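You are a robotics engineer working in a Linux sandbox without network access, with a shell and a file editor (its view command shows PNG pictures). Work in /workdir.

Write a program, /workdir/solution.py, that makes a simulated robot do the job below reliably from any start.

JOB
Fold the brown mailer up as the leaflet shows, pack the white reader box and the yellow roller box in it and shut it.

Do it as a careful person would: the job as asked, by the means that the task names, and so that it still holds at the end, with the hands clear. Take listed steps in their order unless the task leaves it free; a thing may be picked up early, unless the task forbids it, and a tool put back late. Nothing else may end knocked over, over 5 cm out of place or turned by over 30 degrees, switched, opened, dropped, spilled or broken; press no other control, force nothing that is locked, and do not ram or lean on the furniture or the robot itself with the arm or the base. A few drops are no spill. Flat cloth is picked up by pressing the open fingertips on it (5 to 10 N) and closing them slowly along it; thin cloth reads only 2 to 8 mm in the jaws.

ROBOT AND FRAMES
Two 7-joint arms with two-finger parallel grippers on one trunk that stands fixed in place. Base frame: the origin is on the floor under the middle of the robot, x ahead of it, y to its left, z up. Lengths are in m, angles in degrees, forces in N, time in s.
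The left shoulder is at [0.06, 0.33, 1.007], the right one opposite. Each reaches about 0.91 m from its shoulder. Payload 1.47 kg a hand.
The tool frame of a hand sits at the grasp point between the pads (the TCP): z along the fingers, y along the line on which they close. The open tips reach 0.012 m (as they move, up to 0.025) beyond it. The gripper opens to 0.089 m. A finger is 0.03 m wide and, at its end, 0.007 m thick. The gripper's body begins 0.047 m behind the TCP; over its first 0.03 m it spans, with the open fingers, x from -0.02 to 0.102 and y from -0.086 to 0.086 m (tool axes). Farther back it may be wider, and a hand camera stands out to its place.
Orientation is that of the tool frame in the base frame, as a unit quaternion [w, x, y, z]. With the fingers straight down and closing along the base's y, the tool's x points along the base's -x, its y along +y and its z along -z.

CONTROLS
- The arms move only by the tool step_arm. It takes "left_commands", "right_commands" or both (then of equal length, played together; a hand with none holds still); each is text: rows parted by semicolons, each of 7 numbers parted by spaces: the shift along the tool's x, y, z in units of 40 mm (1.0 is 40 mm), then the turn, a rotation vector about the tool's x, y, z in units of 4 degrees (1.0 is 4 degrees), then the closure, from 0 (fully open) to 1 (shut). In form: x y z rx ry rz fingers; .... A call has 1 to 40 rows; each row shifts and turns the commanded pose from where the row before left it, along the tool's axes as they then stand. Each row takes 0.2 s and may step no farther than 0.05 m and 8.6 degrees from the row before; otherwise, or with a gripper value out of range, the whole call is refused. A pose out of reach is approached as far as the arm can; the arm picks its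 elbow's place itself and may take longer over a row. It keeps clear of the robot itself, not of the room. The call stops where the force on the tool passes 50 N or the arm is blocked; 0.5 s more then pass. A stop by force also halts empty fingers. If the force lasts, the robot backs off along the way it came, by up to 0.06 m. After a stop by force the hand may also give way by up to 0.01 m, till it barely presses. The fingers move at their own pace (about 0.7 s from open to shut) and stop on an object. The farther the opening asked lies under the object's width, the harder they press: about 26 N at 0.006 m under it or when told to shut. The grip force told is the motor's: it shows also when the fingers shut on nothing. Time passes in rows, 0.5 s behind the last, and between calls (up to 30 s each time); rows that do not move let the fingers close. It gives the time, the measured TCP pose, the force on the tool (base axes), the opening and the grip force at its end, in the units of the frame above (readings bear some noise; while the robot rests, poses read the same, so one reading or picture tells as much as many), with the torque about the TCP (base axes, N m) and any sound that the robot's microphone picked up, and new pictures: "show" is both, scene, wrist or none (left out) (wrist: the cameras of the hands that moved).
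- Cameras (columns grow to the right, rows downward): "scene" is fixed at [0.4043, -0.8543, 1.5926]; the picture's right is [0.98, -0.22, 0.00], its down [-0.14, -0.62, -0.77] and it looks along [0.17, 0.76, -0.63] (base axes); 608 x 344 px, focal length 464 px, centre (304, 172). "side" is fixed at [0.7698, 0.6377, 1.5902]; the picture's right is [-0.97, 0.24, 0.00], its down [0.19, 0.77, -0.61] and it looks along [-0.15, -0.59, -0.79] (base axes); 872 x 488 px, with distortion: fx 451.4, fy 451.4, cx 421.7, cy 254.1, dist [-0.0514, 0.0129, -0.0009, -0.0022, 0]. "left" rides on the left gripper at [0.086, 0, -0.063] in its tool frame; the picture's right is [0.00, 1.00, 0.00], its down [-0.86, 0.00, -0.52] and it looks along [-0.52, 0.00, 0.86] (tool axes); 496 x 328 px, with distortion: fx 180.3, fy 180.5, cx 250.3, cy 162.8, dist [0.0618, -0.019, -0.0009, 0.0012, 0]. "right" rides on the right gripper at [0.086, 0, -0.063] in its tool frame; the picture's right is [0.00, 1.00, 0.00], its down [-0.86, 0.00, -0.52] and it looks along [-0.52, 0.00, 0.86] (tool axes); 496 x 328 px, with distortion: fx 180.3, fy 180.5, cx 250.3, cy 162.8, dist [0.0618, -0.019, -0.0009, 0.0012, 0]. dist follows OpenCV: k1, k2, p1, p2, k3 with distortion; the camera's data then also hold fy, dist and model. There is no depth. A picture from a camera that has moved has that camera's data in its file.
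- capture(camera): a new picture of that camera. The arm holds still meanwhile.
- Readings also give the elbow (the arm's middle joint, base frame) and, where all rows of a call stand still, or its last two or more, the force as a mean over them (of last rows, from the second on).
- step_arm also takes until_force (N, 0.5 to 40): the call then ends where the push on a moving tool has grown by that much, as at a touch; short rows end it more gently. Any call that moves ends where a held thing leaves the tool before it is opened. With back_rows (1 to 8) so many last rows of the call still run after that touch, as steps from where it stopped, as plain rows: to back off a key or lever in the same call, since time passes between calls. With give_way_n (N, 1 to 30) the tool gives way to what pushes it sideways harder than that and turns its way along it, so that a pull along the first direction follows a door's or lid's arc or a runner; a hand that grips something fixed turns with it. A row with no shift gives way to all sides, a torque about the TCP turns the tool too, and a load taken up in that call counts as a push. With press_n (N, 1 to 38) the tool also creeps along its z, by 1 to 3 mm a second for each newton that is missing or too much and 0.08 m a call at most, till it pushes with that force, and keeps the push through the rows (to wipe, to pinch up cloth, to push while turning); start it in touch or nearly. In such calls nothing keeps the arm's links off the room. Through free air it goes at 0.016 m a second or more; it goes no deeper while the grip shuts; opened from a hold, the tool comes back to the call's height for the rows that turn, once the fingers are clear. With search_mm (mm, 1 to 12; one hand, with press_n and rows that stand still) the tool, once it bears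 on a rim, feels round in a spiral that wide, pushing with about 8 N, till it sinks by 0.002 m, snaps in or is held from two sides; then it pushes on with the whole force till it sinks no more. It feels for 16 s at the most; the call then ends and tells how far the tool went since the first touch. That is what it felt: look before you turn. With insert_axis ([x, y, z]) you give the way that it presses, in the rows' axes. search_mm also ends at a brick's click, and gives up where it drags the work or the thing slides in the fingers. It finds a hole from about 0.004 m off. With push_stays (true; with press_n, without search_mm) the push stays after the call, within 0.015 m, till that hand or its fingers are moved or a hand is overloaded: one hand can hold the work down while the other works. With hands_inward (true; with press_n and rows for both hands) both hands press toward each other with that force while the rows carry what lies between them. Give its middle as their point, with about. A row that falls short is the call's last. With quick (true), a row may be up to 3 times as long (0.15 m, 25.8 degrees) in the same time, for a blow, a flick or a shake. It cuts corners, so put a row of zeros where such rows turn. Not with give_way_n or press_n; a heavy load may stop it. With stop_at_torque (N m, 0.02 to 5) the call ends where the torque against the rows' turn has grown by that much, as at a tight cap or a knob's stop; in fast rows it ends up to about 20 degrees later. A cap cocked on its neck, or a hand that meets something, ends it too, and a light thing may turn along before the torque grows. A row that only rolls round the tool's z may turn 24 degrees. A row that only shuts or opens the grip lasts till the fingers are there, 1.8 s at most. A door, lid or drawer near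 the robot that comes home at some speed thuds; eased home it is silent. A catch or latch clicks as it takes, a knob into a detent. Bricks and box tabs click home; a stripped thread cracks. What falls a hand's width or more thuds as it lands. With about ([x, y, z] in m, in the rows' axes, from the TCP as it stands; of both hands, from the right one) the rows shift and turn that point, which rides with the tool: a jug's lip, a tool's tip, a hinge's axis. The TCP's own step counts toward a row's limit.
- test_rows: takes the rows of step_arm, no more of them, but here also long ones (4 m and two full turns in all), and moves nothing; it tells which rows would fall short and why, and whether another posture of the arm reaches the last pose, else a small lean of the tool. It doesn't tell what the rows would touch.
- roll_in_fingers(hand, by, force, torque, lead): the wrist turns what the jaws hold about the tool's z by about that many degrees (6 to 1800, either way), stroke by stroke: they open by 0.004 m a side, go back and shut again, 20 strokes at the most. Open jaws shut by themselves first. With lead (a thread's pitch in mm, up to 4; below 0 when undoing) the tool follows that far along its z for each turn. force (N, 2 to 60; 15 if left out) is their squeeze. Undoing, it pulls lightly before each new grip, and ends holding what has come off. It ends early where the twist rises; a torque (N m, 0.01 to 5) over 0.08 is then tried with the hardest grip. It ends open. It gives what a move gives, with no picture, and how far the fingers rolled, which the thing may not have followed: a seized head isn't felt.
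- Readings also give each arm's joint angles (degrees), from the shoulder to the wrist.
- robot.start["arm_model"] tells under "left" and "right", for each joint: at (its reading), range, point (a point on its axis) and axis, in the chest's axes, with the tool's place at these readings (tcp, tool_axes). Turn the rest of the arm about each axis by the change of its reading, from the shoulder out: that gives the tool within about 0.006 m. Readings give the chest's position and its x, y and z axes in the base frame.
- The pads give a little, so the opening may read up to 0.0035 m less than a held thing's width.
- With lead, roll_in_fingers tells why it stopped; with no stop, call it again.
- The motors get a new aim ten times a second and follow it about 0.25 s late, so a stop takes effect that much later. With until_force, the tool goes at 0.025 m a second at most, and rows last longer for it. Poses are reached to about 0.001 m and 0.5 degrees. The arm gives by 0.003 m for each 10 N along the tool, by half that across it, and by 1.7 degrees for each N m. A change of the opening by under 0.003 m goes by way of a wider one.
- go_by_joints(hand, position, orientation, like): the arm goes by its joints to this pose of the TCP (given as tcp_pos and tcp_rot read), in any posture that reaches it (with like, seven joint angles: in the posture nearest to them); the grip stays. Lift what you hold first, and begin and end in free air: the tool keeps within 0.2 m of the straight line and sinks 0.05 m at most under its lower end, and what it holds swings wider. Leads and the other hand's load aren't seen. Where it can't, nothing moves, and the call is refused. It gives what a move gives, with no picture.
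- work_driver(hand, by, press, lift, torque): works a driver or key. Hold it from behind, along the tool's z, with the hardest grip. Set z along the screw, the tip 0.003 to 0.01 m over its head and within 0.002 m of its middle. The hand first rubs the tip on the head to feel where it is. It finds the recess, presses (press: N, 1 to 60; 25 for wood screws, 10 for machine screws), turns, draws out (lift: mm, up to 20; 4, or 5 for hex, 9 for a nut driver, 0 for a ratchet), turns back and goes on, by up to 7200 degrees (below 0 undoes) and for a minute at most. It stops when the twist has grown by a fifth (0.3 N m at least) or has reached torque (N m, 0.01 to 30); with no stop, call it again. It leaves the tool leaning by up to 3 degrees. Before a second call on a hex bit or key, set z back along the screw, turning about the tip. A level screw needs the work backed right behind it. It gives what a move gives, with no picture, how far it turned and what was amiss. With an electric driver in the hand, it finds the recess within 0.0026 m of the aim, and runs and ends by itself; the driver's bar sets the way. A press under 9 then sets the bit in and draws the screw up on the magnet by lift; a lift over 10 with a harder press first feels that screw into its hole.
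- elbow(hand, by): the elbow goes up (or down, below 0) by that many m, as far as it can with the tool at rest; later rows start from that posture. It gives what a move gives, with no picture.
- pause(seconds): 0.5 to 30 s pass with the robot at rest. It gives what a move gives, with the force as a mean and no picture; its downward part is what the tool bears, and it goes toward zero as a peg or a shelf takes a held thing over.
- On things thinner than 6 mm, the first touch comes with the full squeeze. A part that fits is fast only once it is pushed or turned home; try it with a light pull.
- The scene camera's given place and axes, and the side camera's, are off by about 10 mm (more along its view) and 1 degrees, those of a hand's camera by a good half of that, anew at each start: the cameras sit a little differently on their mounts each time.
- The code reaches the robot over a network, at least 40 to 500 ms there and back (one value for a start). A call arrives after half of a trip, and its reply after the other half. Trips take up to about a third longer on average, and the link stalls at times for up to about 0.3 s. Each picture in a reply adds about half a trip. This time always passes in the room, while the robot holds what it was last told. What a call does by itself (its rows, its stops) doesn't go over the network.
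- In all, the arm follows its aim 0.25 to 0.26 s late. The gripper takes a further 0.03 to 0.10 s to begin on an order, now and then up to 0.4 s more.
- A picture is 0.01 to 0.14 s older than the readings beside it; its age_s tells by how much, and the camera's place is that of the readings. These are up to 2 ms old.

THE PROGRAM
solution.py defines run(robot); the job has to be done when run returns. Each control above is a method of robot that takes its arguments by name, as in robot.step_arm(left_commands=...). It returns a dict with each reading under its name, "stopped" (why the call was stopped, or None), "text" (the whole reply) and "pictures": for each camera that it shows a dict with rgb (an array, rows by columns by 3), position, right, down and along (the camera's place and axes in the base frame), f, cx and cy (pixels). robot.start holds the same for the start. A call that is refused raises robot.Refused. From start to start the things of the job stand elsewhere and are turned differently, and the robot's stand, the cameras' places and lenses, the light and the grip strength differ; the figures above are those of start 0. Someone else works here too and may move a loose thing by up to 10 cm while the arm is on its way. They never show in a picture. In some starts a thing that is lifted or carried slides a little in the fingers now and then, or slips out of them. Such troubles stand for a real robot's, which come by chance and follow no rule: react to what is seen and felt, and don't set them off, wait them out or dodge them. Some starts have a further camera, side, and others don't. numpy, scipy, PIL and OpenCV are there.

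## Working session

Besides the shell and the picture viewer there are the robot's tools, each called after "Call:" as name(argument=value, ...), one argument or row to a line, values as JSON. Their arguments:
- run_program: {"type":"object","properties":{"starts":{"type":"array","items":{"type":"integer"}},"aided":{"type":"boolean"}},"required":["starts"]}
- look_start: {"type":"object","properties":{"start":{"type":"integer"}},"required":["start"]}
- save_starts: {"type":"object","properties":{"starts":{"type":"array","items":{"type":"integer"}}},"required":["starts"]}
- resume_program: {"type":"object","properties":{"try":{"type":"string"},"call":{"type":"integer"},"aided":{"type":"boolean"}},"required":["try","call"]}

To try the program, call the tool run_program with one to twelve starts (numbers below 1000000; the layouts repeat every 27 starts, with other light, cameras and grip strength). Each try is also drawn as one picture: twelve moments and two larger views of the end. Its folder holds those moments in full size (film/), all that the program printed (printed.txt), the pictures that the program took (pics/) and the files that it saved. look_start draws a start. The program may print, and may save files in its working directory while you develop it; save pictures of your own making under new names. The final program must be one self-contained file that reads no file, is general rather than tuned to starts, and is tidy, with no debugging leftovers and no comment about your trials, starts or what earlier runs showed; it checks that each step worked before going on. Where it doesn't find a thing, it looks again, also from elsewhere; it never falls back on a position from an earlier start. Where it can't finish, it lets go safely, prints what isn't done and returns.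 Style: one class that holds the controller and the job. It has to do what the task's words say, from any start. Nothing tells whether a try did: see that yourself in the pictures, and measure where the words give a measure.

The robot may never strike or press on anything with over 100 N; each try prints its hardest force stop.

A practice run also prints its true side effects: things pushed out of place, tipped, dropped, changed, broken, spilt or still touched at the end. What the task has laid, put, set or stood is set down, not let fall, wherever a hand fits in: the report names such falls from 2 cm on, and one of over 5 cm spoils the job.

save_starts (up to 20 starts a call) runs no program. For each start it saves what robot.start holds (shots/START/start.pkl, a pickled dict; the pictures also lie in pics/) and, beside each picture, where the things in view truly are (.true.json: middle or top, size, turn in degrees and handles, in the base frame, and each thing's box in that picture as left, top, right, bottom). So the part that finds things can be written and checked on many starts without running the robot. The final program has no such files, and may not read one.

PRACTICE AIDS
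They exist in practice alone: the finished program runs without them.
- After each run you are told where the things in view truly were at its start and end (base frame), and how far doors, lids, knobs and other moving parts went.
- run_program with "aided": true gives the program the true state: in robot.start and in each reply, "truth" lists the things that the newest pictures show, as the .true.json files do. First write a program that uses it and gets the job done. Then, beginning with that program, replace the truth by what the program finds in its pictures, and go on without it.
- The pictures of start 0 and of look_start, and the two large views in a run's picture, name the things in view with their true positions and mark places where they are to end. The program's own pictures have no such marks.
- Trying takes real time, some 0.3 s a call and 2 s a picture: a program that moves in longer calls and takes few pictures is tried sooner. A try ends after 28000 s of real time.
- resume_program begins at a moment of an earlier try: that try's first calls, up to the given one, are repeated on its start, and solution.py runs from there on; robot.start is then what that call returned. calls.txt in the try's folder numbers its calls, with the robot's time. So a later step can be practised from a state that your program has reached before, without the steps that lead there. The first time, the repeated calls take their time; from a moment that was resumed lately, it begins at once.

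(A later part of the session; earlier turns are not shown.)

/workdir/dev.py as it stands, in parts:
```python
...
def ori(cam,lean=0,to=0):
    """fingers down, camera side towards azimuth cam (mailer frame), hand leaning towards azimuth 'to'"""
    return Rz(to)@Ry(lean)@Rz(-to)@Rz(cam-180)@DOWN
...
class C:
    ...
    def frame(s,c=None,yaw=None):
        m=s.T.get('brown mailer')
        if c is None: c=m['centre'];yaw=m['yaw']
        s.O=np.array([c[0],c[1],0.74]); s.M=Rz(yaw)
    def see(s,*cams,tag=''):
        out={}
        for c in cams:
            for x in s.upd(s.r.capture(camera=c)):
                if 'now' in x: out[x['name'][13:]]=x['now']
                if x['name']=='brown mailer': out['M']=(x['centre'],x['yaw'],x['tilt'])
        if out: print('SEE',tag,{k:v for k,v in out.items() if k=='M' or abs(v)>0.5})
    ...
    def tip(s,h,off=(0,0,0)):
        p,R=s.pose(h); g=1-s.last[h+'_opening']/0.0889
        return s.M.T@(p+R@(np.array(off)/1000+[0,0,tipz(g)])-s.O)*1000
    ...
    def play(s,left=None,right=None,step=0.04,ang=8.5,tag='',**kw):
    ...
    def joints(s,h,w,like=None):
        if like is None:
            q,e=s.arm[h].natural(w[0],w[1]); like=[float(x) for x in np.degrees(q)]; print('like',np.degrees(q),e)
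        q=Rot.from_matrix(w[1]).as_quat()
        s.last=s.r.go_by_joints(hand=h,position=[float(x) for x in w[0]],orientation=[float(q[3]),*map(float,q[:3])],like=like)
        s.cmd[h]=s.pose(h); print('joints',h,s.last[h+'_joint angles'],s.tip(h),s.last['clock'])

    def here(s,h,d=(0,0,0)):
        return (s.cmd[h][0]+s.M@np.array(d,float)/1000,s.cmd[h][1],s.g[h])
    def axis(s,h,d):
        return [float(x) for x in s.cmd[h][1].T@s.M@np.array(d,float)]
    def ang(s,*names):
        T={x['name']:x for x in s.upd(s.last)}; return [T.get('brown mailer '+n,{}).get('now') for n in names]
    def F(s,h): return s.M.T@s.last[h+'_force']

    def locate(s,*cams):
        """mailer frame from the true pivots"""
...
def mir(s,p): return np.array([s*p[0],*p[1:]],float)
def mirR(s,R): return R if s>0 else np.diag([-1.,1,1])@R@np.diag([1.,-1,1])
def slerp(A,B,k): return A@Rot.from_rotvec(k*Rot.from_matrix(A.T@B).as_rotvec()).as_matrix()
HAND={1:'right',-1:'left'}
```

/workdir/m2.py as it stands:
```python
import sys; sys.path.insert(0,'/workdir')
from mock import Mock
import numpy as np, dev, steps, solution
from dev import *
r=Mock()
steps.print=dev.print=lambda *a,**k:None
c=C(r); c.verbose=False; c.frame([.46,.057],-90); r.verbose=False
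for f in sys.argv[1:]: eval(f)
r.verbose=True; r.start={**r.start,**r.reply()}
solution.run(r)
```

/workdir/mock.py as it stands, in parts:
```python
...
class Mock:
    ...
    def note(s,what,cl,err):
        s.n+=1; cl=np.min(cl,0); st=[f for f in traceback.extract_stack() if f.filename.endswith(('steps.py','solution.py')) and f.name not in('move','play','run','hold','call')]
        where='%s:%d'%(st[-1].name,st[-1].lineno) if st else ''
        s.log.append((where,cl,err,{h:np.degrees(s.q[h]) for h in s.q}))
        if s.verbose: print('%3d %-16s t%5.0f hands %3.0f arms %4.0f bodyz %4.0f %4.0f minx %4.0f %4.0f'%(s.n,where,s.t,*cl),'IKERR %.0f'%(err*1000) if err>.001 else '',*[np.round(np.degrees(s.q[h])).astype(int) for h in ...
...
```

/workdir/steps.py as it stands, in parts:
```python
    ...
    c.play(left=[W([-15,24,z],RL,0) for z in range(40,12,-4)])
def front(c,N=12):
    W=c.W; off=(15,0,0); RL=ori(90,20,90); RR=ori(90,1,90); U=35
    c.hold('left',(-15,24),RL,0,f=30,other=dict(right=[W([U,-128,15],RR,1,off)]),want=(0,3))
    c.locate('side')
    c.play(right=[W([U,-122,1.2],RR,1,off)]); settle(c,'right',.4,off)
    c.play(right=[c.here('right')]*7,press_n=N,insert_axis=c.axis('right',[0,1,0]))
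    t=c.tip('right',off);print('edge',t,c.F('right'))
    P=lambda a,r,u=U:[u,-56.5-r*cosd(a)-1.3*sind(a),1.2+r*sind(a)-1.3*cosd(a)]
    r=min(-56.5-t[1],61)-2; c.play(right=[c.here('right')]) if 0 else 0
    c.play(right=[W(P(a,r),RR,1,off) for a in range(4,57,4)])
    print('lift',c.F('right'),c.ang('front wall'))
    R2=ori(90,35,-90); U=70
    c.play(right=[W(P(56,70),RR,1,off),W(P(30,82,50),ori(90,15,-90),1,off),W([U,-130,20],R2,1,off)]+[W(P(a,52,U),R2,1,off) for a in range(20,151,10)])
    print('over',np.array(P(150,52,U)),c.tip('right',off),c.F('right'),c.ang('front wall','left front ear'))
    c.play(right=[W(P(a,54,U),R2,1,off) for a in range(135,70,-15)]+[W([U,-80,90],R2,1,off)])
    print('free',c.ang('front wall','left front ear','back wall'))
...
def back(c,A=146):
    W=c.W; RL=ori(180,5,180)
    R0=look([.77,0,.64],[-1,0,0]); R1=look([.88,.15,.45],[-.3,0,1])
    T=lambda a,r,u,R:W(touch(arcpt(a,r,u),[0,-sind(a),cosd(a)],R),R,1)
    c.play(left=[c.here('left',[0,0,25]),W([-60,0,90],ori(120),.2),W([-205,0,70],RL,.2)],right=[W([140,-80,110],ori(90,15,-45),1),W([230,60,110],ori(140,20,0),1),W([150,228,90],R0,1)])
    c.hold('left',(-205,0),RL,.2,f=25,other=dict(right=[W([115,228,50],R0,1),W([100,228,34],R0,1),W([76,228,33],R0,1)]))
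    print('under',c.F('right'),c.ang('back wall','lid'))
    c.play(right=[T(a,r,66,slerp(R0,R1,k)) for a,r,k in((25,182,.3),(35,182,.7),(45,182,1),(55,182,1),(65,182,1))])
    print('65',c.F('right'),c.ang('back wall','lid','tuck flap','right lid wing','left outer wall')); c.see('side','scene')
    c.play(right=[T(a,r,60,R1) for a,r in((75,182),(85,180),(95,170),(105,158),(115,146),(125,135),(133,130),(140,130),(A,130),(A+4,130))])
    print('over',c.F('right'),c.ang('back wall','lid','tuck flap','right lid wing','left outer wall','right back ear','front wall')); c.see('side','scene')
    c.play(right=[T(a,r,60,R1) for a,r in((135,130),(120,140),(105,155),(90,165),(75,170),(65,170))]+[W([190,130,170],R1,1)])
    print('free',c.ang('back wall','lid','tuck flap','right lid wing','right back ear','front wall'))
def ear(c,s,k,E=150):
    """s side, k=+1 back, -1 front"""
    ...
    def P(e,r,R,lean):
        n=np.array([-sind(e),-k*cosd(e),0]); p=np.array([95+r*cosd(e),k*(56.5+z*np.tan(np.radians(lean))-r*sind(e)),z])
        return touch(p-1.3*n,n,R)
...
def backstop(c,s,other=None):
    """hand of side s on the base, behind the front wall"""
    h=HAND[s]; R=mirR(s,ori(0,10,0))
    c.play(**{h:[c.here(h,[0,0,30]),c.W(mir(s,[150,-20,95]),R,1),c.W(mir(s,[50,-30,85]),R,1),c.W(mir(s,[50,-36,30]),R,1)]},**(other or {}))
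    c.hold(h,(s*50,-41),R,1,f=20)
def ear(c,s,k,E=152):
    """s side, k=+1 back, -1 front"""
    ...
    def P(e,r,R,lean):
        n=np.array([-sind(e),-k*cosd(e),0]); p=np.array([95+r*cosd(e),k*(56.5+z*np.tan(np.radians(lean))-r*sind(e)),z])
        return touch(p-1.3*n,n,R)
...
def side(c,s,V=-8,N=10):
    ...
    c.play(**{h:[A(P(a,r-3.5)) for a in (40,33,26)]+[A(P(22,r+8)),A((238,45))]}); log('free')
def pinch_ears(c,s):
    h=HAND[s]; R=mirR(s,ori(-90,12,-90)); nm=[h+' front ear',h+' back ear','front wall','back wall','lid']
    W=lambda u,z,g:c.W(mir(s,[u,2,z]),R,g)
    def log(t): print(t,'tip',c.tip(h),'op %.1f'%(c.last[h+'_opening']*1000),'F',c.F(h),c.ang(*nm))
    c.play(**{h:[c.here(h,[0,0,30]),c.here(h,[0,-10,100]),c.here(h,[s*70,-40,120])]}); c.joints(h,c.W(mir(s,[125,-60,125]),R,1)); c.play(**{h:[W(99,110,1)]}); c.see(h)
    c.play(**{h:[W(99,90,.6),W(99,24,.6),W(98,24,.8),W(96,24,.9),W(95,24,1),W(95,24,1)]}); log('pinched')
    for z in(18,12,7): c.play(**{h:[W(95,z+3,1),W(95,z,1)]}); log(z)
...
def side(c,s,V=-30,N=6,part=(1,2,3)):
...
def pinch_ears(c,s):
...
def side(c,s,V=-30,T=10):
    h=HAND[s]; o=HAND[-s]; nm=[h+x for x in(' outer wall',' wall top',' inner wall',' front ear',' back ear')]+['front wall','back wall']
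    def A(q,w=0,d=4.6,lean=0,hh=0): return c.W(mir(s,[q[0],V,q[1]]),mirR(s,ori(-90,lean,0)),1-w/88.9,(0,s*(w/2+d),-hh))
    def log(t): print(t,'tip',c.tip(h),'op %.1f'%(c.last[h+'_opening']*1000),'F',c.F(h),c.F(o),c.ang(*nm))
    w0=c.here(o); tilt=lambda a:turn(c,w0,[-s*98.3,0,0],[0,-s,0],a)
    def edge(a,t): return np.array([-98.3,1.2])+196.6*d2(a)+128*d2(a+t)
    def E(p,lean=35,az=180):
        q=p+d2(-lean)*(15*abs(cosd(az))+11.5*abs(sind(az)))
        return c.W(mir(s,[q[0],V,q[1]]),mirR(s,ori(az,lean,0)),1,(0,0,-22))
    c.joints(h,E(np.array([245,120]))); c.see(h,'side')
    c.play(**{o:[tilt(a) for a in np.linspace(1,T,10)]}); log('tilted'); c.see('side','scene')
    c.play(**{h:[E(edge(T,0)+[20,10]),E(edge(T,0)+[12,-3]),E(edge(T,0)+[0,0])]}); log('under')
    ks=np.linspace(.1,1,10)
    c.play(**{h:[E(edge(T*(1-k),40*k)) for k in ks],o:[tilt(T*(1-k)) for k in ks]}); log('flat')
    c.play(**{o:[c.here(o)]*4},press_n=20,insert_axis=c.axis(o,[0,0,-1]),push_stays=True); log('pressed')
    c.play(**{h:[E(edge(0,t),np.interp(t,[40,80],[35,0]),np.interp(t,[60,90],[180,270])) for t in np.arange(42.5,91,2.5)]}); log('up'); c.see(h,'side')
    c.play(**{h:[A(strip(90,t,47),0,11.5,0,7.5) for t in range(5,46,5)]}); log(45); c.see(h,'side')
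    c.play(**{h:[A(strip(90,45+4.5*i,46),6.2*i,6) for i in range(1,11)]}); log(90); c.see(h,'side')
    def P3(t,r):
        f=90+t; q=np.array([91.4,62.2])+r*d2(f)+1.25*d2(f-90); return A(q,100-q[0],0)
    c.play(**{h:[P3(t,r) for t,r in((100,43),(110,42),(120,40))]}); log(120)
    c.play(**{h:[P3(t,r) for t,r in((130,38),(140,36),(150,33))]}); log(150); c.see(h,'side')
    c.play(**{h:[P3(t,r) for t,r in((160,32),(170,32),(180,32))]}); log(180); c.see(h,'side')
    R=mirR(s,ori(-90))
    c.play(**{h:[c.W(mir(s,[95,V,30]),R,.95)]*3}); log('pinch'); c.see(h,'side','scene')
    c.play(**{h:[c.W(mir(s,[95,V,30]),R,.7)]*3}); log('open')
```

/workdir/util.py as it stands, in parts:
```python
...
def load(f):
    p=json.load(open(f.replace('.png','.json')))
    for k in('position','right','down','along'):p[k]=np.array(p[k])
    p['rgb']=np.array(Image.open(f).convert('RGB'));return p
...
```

View /workdir/v/a.png

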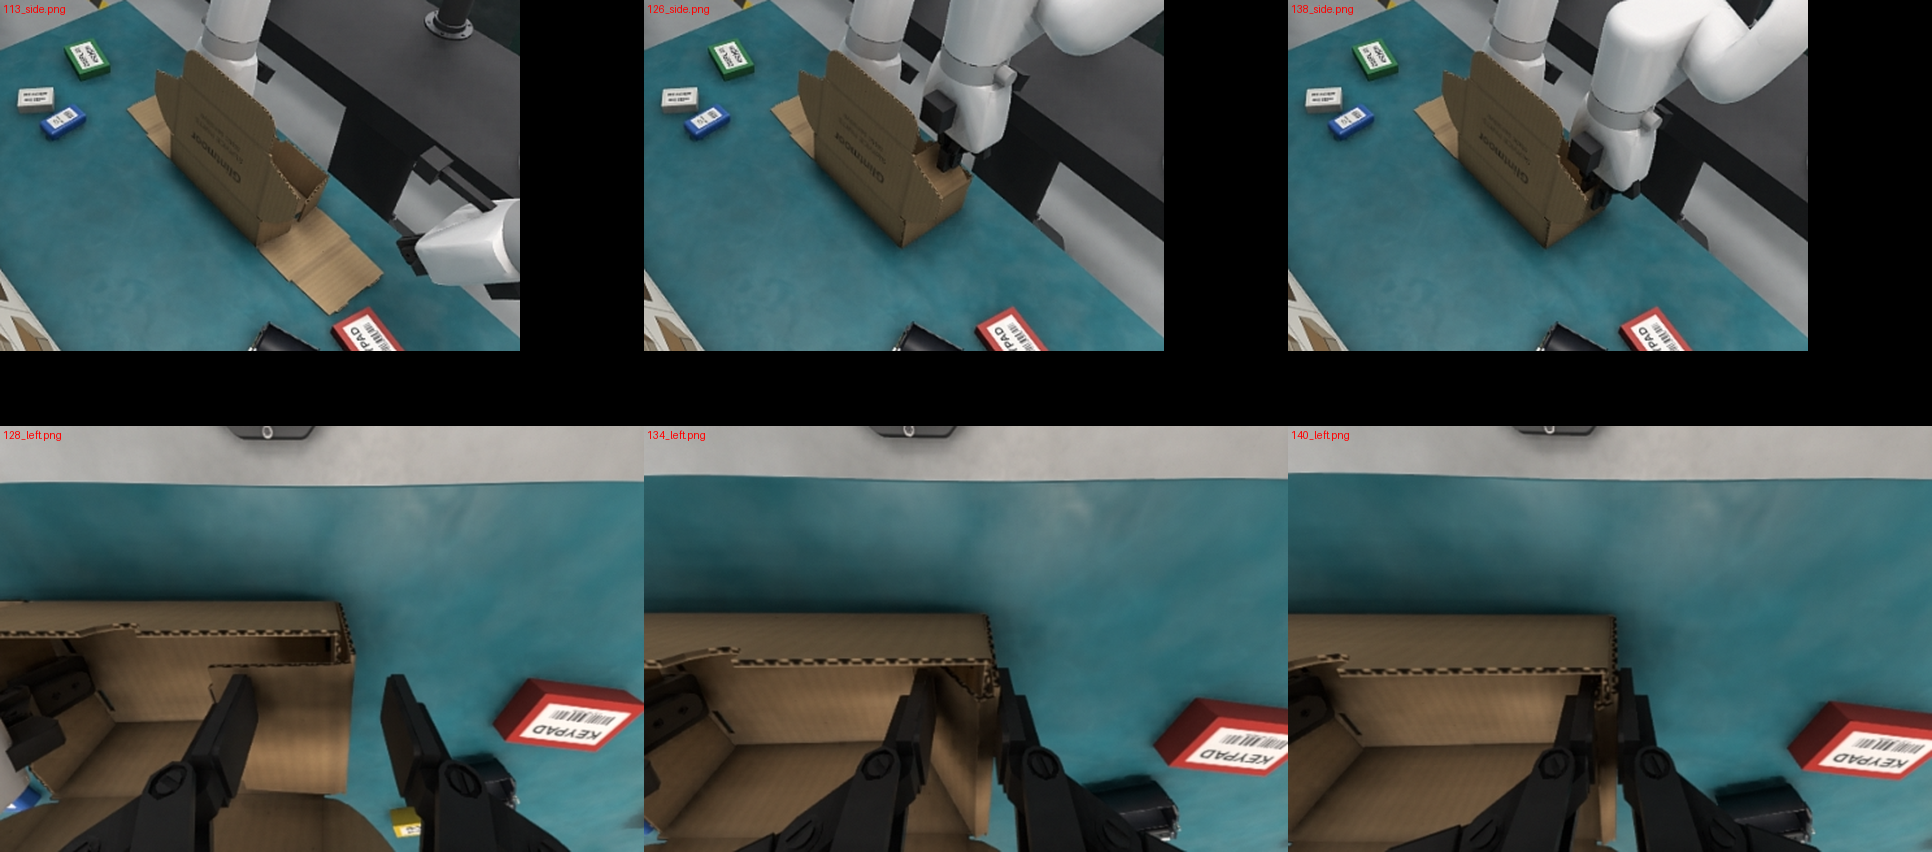

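```bash
cd /workdir; cat layouts.py; python layouts.py; python - <<'E'
import json
for s in (0,1,5):
    t=json.load(open(f'/workdir/shots/{s}/pics/000_side.true.json')) if __import__('os').path.exists(f'/workdir/shots/{s}/pics/000_side.true.json') else None
    if t is None: continue
    th=t['things'] if isinstance(t,dict) else t
    for x in th:
        if not x['name'].startswith('brown mailer '): print(s,x)
    break
E
```

```text
import json,glob,numpy as np,cv2
EDGE={**{s:.30 for s in (5,6,8,13,15,20,21,22,23,24)},**{s:.345 for s in (1,3,4,7,9,10,12,14,16,18,25)},**{s:.395 for s in (0,2,11,17,19)},26:.44}
half=[(0,-116.7),(122,-114),(147,-99),(147,-59.5),(159,-57.5),(224.5,-51),(227,-41),(227,41),(224.5,51),(159,57.5),(147,59.5),(147,99),(122,114),(95,117),(86.6,121),(110,131),(128,149),(138,167),(138,203),(86.6,221),(82,227),(82,259),(75,275),(60,281),(0,281)]
OUT=np.array(half+[(-u,v) for u,v in half[::-1]])/1000
def things(s):
    T={}
    for f in glob.glob(f'/workdir/shots/{s}/pics/*.true.json'):
        for t in json.load(open(f))['things']: T[t['name']]=t
    return T
def R2(a): a=np.radians(a); return np.array([[np.cos(a),-np.sin(a)],[np.sin(a),np.cos(a)]])
if __name__=='__main__':
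    tiles=[]
    for s in range(27):
        T=things(s); im=np.full((230,330,3),255,np.uint8)
        px=lambda P:np.int32(np.c_[165-(P[:,1]-.03)*330,225-(P[:,0]-.18)*310])
        m=T['brown mailer']; e=EDGE[s]
        cv2.fillPoly(im,[px(np.array([[e,-1],[e,1],[2,1],[2,-1]]))],(230,230,190))
        cv2.line(im,*map(tuple,px(np.array([[e+.43,-1],[e+.43,1]]))),(0,0,0))
        cv2.fillPoly(im,[px(OUT@R2(m['yaw']).T+m['centre'][:2])],(90,150,200))
        for n,t in T.items():
            if 'size' in t and 'mailer' not in n:
                b=np.array([[1,1],[1,-1],[-1,-1],[-1,1]])*np.array(t['size'][:2])/2
                col=(0,220,255) if 'yellow' in n else (255,255,255) if 'white' in n else (90,90,90)
                cv2.fillPoly(im,[px(b@R2(t['yaw']).T+t['centre'][:2])],col); cv2.polylines(im,[px(b@R2(t['yaw']).T+t['centre'][:2])],1,(0,0,0))
        cv2.putText(im,'%d (%.2f,%.2f) %d'%(s,*m['centre'][:2],m['yaw']),(3,14),0,.5,(0,0,255)); im[:,-1]=0; im[-1]=0
        tiles.append(im)
    tiles+=[tiles[0]*0]
    cv2.imwrite('v/a.png',np.vstack([np.hstack(tiles[i:i+4]) for i in range(0,28,4)]))
0 {'name': 'brown mailer', 'centre': [0.553, 0.097, 0.742], 'size': [0.196, 0.113, 0.003], 'yaw': -75.0, 'tilt': 0, 'foot_top_z': [0.74, 0.743], 'box': [415, 247, 505, 332]}
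0 {'name': 'white reader box', 'centre': [0.653, -0.307, 0.749], 'size': [0.056, 0.04, 0.018], 'yaw': 39.0, 'tilt': 0, 'foot_top_z': [0.74, 0.758], 'box': [368, 163, 393, 184]}
0 {'name': 'yellow roller box', 'centre': [0.806, 0.377, 0.749], 'size': [0.078, 0.03, 0.018], 'yaw': -85.0, 'tilt': 0, 'foot_top_z': [0.74, 0.758], 'box': [354, 414, 382, 464]}
0 {'name': 'red keypad box', 'centre': [0.518, 0.384, 0.749], 'size': [0.082, 0.056, 0.018], 'yaw': -108.0, 'tilt': 0, 'foot_top_z': [0.74, 0.758], 'box': [503, 381, 537, 429]}
0 {'name': 'spare printer module', 'centre': [0.634, 0.415, 0.756], 'size': [0.071, 0.06, 0.032], 'yaw': -105.0, 'tilt': 0, 'foot_top_z': [0.74, 0.772], 'box': [449, 412, 485, 457]}
```

View /workdir/v/a.png

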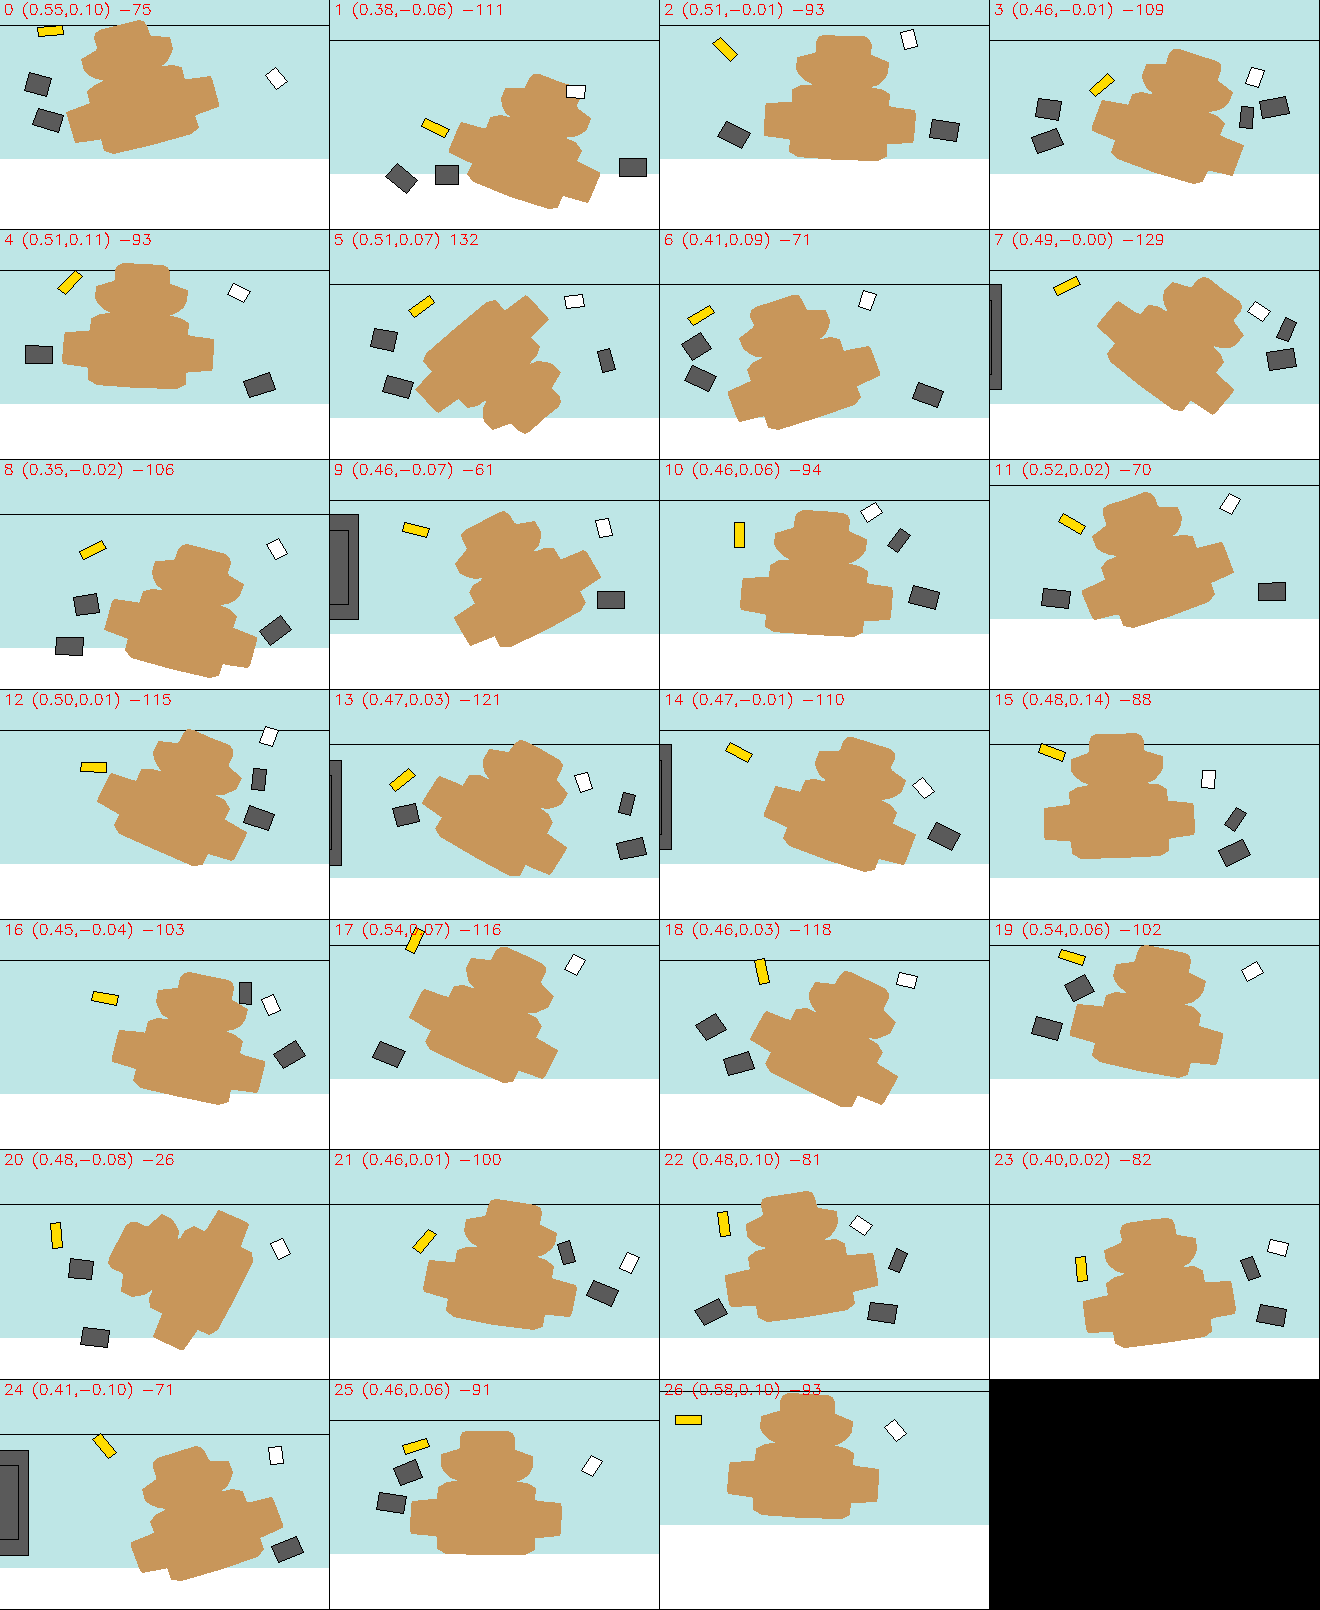

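```bash
cd /workdir; for r in 019 020 021 022 023; do echo == $r; cut -c1-260 runs/${r}_start25/printed.txt | head -32; done
```

```text
== 019
LOC [0.459, 0.057, 0.741] -90.5 0 {} t 0.0
like [25.1 33.   0.  85.6  6.4 75.2 22.2] 3.23701357265551e-08
joints left [24.8, 32.9, 0.4, 85.8, 6.2, 75.0, 22.3] [-15.3  91.6 119.6] 4.7
like [ 53.1   2.   -0.  129.1   0.   48.9  53.7] 2.7858778969710877e-08
joints right [62.0, 2.0, -8.8, 129.3, 0.3, 48.6, 53.5] [  30.1 -130.5  131.5] 9.5
hold left [-13.4  93.9   5.8] [ -6.7 -14.7  29.8]
edge [  30.5 -115.9   -0.8] [ 1.9 -9.6  1.5] [ -4.1 -10.5  28. ]
flip [ 31.1  -4.8 141.4] [-0.3 -1.4  1.8] [-4.8 -9.5 29.2] [5.4, 66.5]
hold left [-13.5  23.9   7.6] [ -7.5 -13.2  31. ]
LOC [0.461, 0.056, 0.741] -90.3 0 {'back wall': 25.5, 'front wall': 1.2, 'left lid wing': 0.6} t 34.0
edge [  36.4 -115.8   -0.3] [  3.3 -12.3   5.6]
lift [ 0.1 -1.3 -0.3] [-0.0]
over [ 70.  -12.1  28.3] [ 70.3 -11.8  27.5] [ 0.2 -0.3 -0.7] [-0.0, 0.0]
free [-0.0, 0.0, 25.0]
LOC [0.466, 0.054, 0.741] -88.6 0 {'back wall': 25.0, 'right outer wall': 0.6, 'left lid wing': 0.6} t 52.2
hold left [-205.6    2.1    3.6] [ 0.7 -6.5 24.5]
under [0.1 0.1 0.4] [24.0, -0.2]
65 [0.8 1.  0.4] [24.0, 6.2, -0.0, 0.0, 2.0]
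SEE  {'M': ([0.466, 0.054, 0.75], -89.0, 4), 'left inner wall': 0.7, 'left wall top': 0.9, 'left outer wall': 2.0, 'lid': 6.2, 'left front ear': 1.4}
over [0.6 2.9 2.4] [24.0, 20.2, -0.2, 0.0, -0.0, -3.7, -0.0]
SEE  {'M': ([0.466, 0.054, 0.742], -89.0, 0), 'lid': 20.1, 'left back ear': -5.0, 'right back ear': -4.9}
free [24.0, 20.1, -0.2, 0.0, -0.7, -0.0]
LOC [0.466, 0.054, 0.742] -88.6 0 {'left back ear': -0.7, 'left front ear': 1.3, 'right back ear': -0.7} t 72.2
== 020
hold left [-14.4  24.6   7.5] [ -7.2 -14.   31. ]
 trim [-1.8 -4.8  0. ] [-14.7  24.6   7.3] [-3.  -4.8 27.3]
 trim [-0.7 -2.5  0. ] [-14.7  24.5   7.2] [-1.9 -2.4 30.1]
 trim [-0.5 -1.9  0. ] [-14.8  24.5   7.1] [-1.8  1.1 30.6]
LOC [0.461, 0.056, 0.741] -90.3 0 {'back wall': 25.3, 'front wall': 1.2, 'left lid wing': 0.6} t 38.3
edge [  35.1 -117.2   -1.1] [  2.3 -11.7   1.3] [-2.1  1.1 29.6]
lift 2 [  35.  -115.2    1.9] [  35.4 -117.     0.2] [ -0.5 -13.   -0.4] [-14.7  24.7   7.1] [-1.2  2.  30.1] [1.2]
lift 4 [  35.  -115.1    4. ] [  35.5 -116.8    2.2] [  0.8 -12.1  -1. ] [-14.7  24.9   7.1] [-1.4  1.6 29.5] [2.9]
lift 6 [  35. -115.    6.] [  35.4 -116.5    4.2] [  1.1 -11.9  -1.6] [-14.7  24.9   7.1] [-2.2  2.3 30.1] [4.9]
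lift 9 [  35.  -114.7    9.1] [  35.4 -116.     7.2] [  0.8 -12.9  -1.1] [-14.7  25.    7.1] [-1.   1.7 28.6] [7.7]
lift 12 [  35.  -114.2   12.1] [  35.5 -115.4   10.1] [  1.3 -13.   -1.4] [-14.7  25.1   7.1] [-1.   2.7 28.8] [10.4]
lift 16 [  35.  -113.3   16.1] [  35.8 -114.6   13.7] [  1.  -12.4  -1.2] [-14.7  25.4   7.1] [-1.2  1.8 29.6] [14.1]
lift 20 [  35.  -112.1   20. ] [  35.9 -113.6   16.5] [  1.4 -12.3  -1.4] [-14.7  25.4   7. ] [-1.4  1.1 29.6] [16.4]
lift 28 [  35.  -108.9   27.6] [  36.  -110.2   25.9] [  1.4 -13.1   1.9] [-14.8  25.4   6.9] [-1.3  2.7 29. ] [26.2]
lift 36 [  35.  -104.7   34.6] [  35.8 -105.    34.3] [  3.  -13.4   3.7] [-14.8  25.4   6.9] [-0.9  3.2 27.7] [35.2]
lift 44 [ 35.  -99.6  41. ] [ 35.6 -98.4  42.7] [  3.6 -12.3   4.8] [-14.9  25.4   6.9] [-1.8  3.3 29. ] [45.7]
lift 52 [ 35.  -93.6  46.6] [ 35.5 -90.5  49. ] [ 3.4 -7.5  3.7] [-14.9  25.5   6.9] [-1.1  3.4 28.7] [55.6]
LOC [0.462, 0.056, 0.741] -89.9 0 {'back wall': 25.3, 'front wall': 55.6} t 58.9
== 021
hold left [-15.3  24.2   7.1] [-0.6 -1.  28.8]
LOC [0.461, 0.056, 0.741] -90.3 0 {'back wall': 25.8, 'front wall': 1.2, 'left lid wing': 0.6} t 34.4
edge [  35.  -117.2   -0.6] [  1.5 -10.4   1.7]
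lift [ 1.8 -6.9  3.3] [59.9]
over [ 70.  -12.1  28.3] [69.4 -8.6 36.9] [  4.7 -10.6  13. ] [144.2, -18.8]
free [73.7, -6.7, 25.4]
LOC [0.462, 0.056, 0.741] -90.0 0 {'back wall': 25.4, 'right front ear': -6.7, 'front wall': 73.7, 'left front ear': -6.7, 'left lid wing': 0.6} t 50.0
hold left [-205.1   -1.4    3.3] [ 1.5 -2.7 24.5]
under [ 0.1 -0.6 -0.8] [23.6, -0.1]
65 [ 0.9  0.5 -0.4] [None, 6.3, -0.0, 0.2, 2.1]
SEE  {'M': ([0.461, 0.056, 0.748], -90.0, 3), 'left wall top': 0.6, 'left outer wall': 2.3, 'left front ear': -7.2, 'lid': 6.3}
over [-0.1  2.7  2.7] [None, 20.4, -0.2, 0.2, -0.0, -3.7, 70.9]
SEE  {'M': ([0.461, 0.056, 0.742], -90.0, 0), 'right front ear': -6.7, 'lid': 19.9, 'left back ear': -6.2, 'front wall': 70.9, 'right back ear': -6.1}
free [None, None, -0.2, 0.2, -0.6, None]
LOC [0.461, 0.056, 0.742] -90.0 0 {'left back ear': -0.6, 'left front ear': -7.2, 'right back ear': -0.6} t 70.0
like [  6.7  13.7   0.  116.6  38.6  52.7  72. ] 2.425320777660084e-08
joints right [7.0, 14.0, -0.2, 116.4, 38.9, 52.8, 71.8] [219.1 100.4 129.5] 75.9
ear90 [ 0.5  0.5 -0.6] [87.5, None, 0.2, None]
earover [ 0.2 -0.2  0.2] [146.3, 65.6, 0.2, None]
SEE  {'M': ([0.461, 0.056, 0.741], -90.0, 0), 'right back ear': 146.3, 'back wall': 65.6, 'right front ear': -6.6, 'left front ear': -7.2, 'left back ear': -0.6}
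earfree [80.3, None]
ear90 [ 7.2 -7.6  7.4] [-0.8, 135.8, None, None]
earover [ 2.4 -2.4  2.9] [-4.2, 128.7, None, None]
SEE  {'M': ([0.476, 0.059, 0.742], -86.0, 0), 'left wall top': 0.7, 'right front ear': -4.2, 'left outer wall': -1.1, 'front wall': 128.7, 'left front ear': -7.1, 'right back ear': 80.2, 'right wall top': 0.7, 'left back ear': -0.6}
earfree [-0.6, None]
LOC [0.477, 0.059, 0.743] -86.0 1 {'left inner wall': 0.9, 'left wall top': 1.0, 'left outer wall': -2.5, 'right front ear': -0.6, 'left front ear': -7.0, 'left back ear': -0.6, 'right wall top': 0.7, 'right back ear': 80.1} t 94.0
== 022
like [ 14.5   2.8   0.  127.6  15.8  47.6  94. ] 2.804916424152e-08
joints right [24.2, 2.9, -9.8, 127.6, 16.8, 47.8, 93.4] [229.4  40.  129.8] 75.5
   (left the tool: again)
hold left [-49.9 -41.3   5. ] [ 1.1 -0.9 17.7]
LOC [0.461, 0.056, 0.741] -90.0 0 {'front wall': 70.1, 'left front ear': -7.2, 'back wall': 71.4, 'left back ear': -0.6, 'lid': 6.9, 'right back ear': -0.6} t 82.9
ear90 [ 1.5  0.3 -0.9] [91.1, 70.6, 0.2, None]
earover [0.4 0.4 0.1] [146.6, 69.0, 0.2, None]
SEE  {'M': ([0.461, 0.056, 0.741], -90.0, 0), 'right front ear': 146.6, 'front wall': 68.9, 'left front ear': -7.2, 'right back ear': -0.6, 'back wall': 71.4, 'left back ear': -0.6}
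earfree [80.3, 68.9]
ear90 [ 0.6  0.5 -0.3] [87.6, 82.1, 0.2, None]
earover [-0.4  0.   0.2] [147.6, 65.9, 0.2, 6.7]
SEE  {'M': ([0.461, 0.056, 0.741], -90.0, 0), 'right back ear': 147.5, 'front wall': 68.9, 'left front ear': -7.2, 'right front ear': 80.3, 'back wall': 65.5, 'lid': 6.7, 'left back ear': -0.6}
earfree [81.2, 65.5]
LOC [0.461, 0.056, 0.741] -89.8 0 {'front wall': 68.9, 'left front ear': -7.2, 'right back ear': 81.2, 'back wall': 65.5, 'left back ear': -0.6, 'right front ear': 80.3} t 104.4
hold right [ 51.4 -39.6   5.4] [-0.1 -2.3 19.8]
ear90 [-0.4  0.7  0.3] [89.0, 70.5, 0.5, None]
earover [0.2 1.1 1.5] [145.9, 69.4, None, None]
SEE  {'M': ([0.461, 0.056, 0.741], -90.0, 0), 'left front ear': 146.0, 'right front ear': 80.3, 'front wall': 69.0, 'right back ear': 81.2, 'left back ear': -0.6, 'back wall': 65.5}
earfree [77.9, 68.9]
ear90 [-1.1  1.6 -1.3] [88.5, 82.1, 0.5, None]
earover [-0.5 -0.8  0.6] [148.2, 66.7, 0.5, 6.6]
SEE  {'M': ([0.462, 0.056, 0.741], -90.0, 0), 'left back ear': 147.9, 'right front ear': 80.3, 'front wall': 68.9, 'left front ear': 77.9, 'back wall': 66.4, 'right back ear': 81.2, 'lid': 6.6}
earfree [79.4, 66.2]
LOC [0.462, 0.056, 0.741] -89.8 0 {'right front ear': 80.3, 'front wall': 68.9, 'right back ear': 81.2, 'left back ear': 79.4, 'back wall': 66.2, 'left front ear': 77.9} t 133.6
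== 023
hold right [ 54.3 -28.    6. ] [-4.6 -5.7 22.3]
 trim [-2.1 -2.6  0. ] [ 54.4 -27.9   6. ] [-2.  -3.7 23.4]
like [   5.9   -6.3    0.   140.4   -1.4   46.  -173. ] 5.117349640527753e-08
joints left [7.2, -6.2, -1.2, 140.4, -1.8, 45.9, -172.4] [-236.9   -8.   109.9] 145.9
SEE  {'M': ([0.462, 0.056, 0.741], -90.0, 0), 'right front ear': 78.1, 'front wall': 69.1, 'right back ear': 81.7, 'back wall': 66.4, 'lid': 6.6}
edge tip [-233.1   -8.2    0.2] op 0.1 F [-10.7   0.2   1.1] [0.0, -0.1, 0.1, 78.3, None, 69.1, 66.4]
60 tip [-196.5   -8.    56.3] op 0.1 F [-6.2 -3.   8.9] [-0.1, 5.0, 59.8, 78.3, 78.8, 69.1, 66.4]
90 tip [-199.1   -8.3   57.8] op 69.8 F [0.1 0.6 0.2] [0.0, -0.0, 26.9, 78.3, 78.7, 69.1, 66.4]
SEE  {'M': ([0.462, 0.055, 0.741], -90.0, 0), 'right front ear': 78.1, 'left inner wall': 26.9, 'front wall': 69.1, 'right back ear': 81.7, 'left front ear': 78.3, 'back wall': 66.4, 'left back ear': 78.7}
up tip [-148.7   -7.4   84.8] op 69.8 F [-0.5  0.  -0.3] [0.0, -0.0, 26.9, 78.3, 78.7, 69.1, 66.4]
SEE  {'M': ([0.462, 0.055, 0.741], -90.0, 0), 'right front ear': 78.1, 'front wall': 69.1, 'right back ear': 81.7, 'left front ear': 78.3, 'left back ear': 78.7, 'left inner wall': 26.9, 'back wall': 66.4}
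up tip [-85.5  -7.4  62.6] op 69.8 F [-0.5 -0.2  0.8] [0.0, -0.0, 26.9, 78.3, 78.7, 69.1, 66.4]
SEE  {'M': ([0.462, 0.055, 0.741], -90.0, 0), 'right front ear': 78.1, 'left front ear': 78.3, 'left back ear': 78.7, 'front wall': 69.1, 'right back ear': 81.7, 'back wall': 66.4, 'left inner wall': 26.9}
B tip [-76.6  -7.7  60.9] op 57.7 F [0.2 0.4 0.2] [0.0, -0.0, None, 78.3, 78.7, 69.1, 66.4]
140 tip [-84.8  -7.8  38. ] op 32.4 F [-0.4 -0.4  0.6] [0.0, -0.0, 26.9, 70.4, 78.7, 67.5, 66.4]
SEE  {'M': ([0.462, 0.055, 0.741], -90.0, 0), 'right front ear': 78.1, 'left front ear': 70.4, 'left back ear': 78.7, 'front wall': 67.5, 'right back ear': 81.7, 'back wall': 66.4, 'left inner wall': 26.9}
180 tip [-95.9  -7.8  34.9] op 10.0 F [-0.2 -0.5 -1.2] [0.0, -0.0, 26.9, 70.4, 78.7, 67.5, 66.4]
SEE  {'M': ([0.462, 0.055, 0.741], -90.0, 0), 'left front ear': 70.4, 'right front ear': 78.1, 'left back ear': 78.7, 'front wall': 67.5, 'right back ear': 81.7, 'left inner wall': 26.9, 'back wall': 66.4}
pinch tip [-95.5  -8.   34.8] op 0.0 F [ 0.4 -0.  -1. ] [0.0, -0.0, 26.9, 70.4, 78.7, 67.5, 66.4]
SEE  {'M': ([0.462, 0.055, 0.741], -90.0, 0), 'left front ear': 70.4, 'right front ear': 78.1, 'left back ear': 78.7, 'front wall': 67.5, 'right back ear': 81.7, 'left inner wall': 26.9, 'back wall': 66.4}
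free tip [-94.8  -7.2 110.6] op 35.8 F [ 0.1 -0.6  0.6] [-0.0, None, None, 61.4, 78.7, 67.5, 66.4]
SEE  {'M': ([0.462, 0.055, 0.741], -90.0, 0), 'right front ear': 78.1, 'front wall': 67.5, 'right back ear': 81.7, 'left front ear': 61.4, 'left back ear': 78.7, 'back wall': 66.4, 'lid': 6.5}
```

```bash
cd /workdir; cp steps.py old_steps.py; python - <<'E'
import re
src=open('steps.py').read()
# keep only the last definition of each function, drop obsolete ones
parts=re.split(r'(?m)^(?=def )',src); head=parts[0]; D={}
for p in parts[1:]: D[p[4:p.index('(')]]=p.rstrip()+'\n'
for k in('chain','lifts','roll'): D.pop(k)
D['front']=D['front'][:D['front'].index("    R2=ori(90,35,-90)")]+'''    R2=lambda a:ori(90,np.interp(a,[115,150],[35,17]),-90); U=80
    c.play(right=[W(P(56,70),RR,1,off),W(P(30,82,50),ori(90,15,-90),1,off),W([U,-130,20],R2(0),1,off)]+[W(P(a,52,U),R2(a),1,off) for a in [*range(20,151,10),155,A]])
    print('over',c.F('right'),c.ang('front wall','left front ear'))
    c.play(right=[W(P(a,54,U),R2(a),1,off) for a in range(150,70,-15)]+[W([U,-80,90],R2(0),1,off)])
    print('free',c.ang('front wall','left front ear','back wall'))
'''
D['front']=D['front'].replace('def front(c,N=12)','def front(c,N=12,A=160)').replace("; c.play(right=[c.here('right')]) if 0 else 0",'')
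D['back']=D['back'][:D['back'].index("    print('65'")].replace('A=146','A=154')+'''    R2=ori(180,28,45); RA=lambda a:slerp(R1,R2,np.interp(a,[95,135],[0,1])); r=lambda a:np.interp(a,[75,95,115,135,145],[180,150,100,60,52])
    c.play(right=[T(a,r(a),62,RA(a)) for a in [*range(75,136,10),140,145,150,A]])
    print('over',c.F('right'),c.ang('back wall','lid','tuck flap','right lid wing','left outer wall','right back ear','front wall')); c.see('side','scene')
    c.play(right=[T(a,r(a),62,RA(a)) for a in range(145,64,-10)]+[W([190,130,170],R1,1)])
    print('free',c.ang('back wall','lid','tuck flap','right lid wing','right back ear','front wall'))
'''
D['pinch_ears']='''def pinch_ears(c,s,Z=30):
    h=HAND[s]; R=mirR(s,ori(-90,9,-90)); nm=[h+' front ear',h+' back ear','front wall','back wall','lid']
    W=lambda u,z,g:c.W(mir(s,[u,1,z]),R,g)
    def log(t): print(t,'tip',c.tip(h),'op %.1f'%(c.last[h+'_opening']*1000),'F',c.F(h),c.ang(*nm))
    c.play(**{h:[c.here(h,[0,0,30]),c.here(h,[0,-10,100]),c.here(h,[s*70,-40,120])]}); c.joints(h,c.W(mir(s,[125,-60,125]),R,1)); c.play(**{h:[W(99,110,1)]}); c.see(h)
    c.play(**{h:[W(99,90,.6),W(99,Z,.6),W(98,Z,.8),W(96,Z,.9),W(95,Z,1),W(95,Z,1)]}); log('pinched')
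    for k in range(2):
        c.play(**{h:[c.here(h)]*8},press_n=32,insert_axis=c.axis(h,[0,0,-1]),push_stays=True); log('down')
    c.play(**{h:[c.here(h,[0,0,0])]*2}); log('rest')
'''
s=D['side']
s=s.replace("def E(p,lean=35,az=180):","def E(p,lean=35,az=180,hh=14):").replace("1,(0,0,-22))","1,(0,0,-hh))")
s=s.replace("[E(edge(T,0)+[20,10]),E(edge(T,0)+[12,-3]),E(edge(T,0)+[0,0])]","[E(edge(T,0)+[20,10],hh=30),E(edge(T,0)+[10,-3],hh=32),E(edge(T,0),hh=32)]")
s=s.replace("E(edge(T*(1-k),40*k)) for k","E(edge(T*(1-k),40*k),hh=32-18*k) for k").replace("np.interp(t,[60,90],[180,270]))","np.interp(t,[60,90],[180,270]),np.interp(t,[50,80],[14,22]))")
D['side']=s
open('steps.py','w').write(head+''.join(D.values()))
E
cat > solution.py <<'E'
import sys; sys.path.insert(0,'/workdir')
from steps import *
def run(robot):
    c=C(robot); c.verbose=False; c.frame([.461,.056],-90.3); c.g['left']=0
    front(c); c.locate('side'); back(c); c.locate('side')
    c.joints('right',c.W([230,40,130],ori(0,12,0),1))
    backstop(c,-1); ear(c,1,-1); ear(c,1,1)
    c.play(left=[c.here('left',[0,0,30]),c.W([-60,-30,100],mirR(-1,ori(0,10,0)),1),c.W([-200,-30,110],mirR(-1,ori(0,10,0)),1)])
    backstop(c,1); ear(c,-1,-1); ear(c,-1,1); c.locate('side')
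    pinch_ears(c,1); c.locate('side'); side(c,-1)
    print(c.last['text'][:300])
E
cat runs/022_start25/solution.py; python m2.py "begin(c)" "flip(c)" 2>&1 | cut -c1-150 | awk '$6<25 || $8<15 || /IKERR/ || /rror/'
```

```text
import sys; sys.path.insert(0,'/workdir')
from steps import *
def run(robot):
    c=C(robot); c.verbose=False; c.frame([.461,.056],-90.0); c.g['left']=0.2
    c.joints("right",c.W([230,40,130],ori(0,12,0),1)); backstop(c,-1); c.locate('side','scene')
    ear(c,1,-1); ear(c,1,1); c.locate('side','scene')
    c.play(left=[c.here('left',[0,0,30]),c.W([-50,-20,100],ori(180,10,180),1),c.W([-220,-60,130],ori(180,12,180),1)])
    backstop(c,1); ear(c,-1,-1); ear(c,-1,1);  c.locate('side','scene','left')
Traceback (most recent call last):
  File "/workdir/m2.py", line 8, in <module>
    for f in sys.argv[1:]: eval(f)
                           ~~~~^^^
  File "<string>", line 1, in <module>
NameError: name 'begin' is not defined
```

```bash
cd /workdir; sed -i 's/^import numpy as np, dev, steps, solution/import numpy as np, dev, steps, solution\nfrom steps import */' m2.py; python m2.py "begin(c)" "flip(c)" 2>&1 | cut -c1-150 | awk '{for(i=1;i<NF;i++) if($i=="hands"&&($(i+1)<25||$(i+3)<15)) print} /IKERR/ || /rror/'
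```

```text
 16 front:30         t   38 hands  16 arms   42 bodyz   42   77 minx  453  247  [ 50  12   0 130   1  39  49]
```

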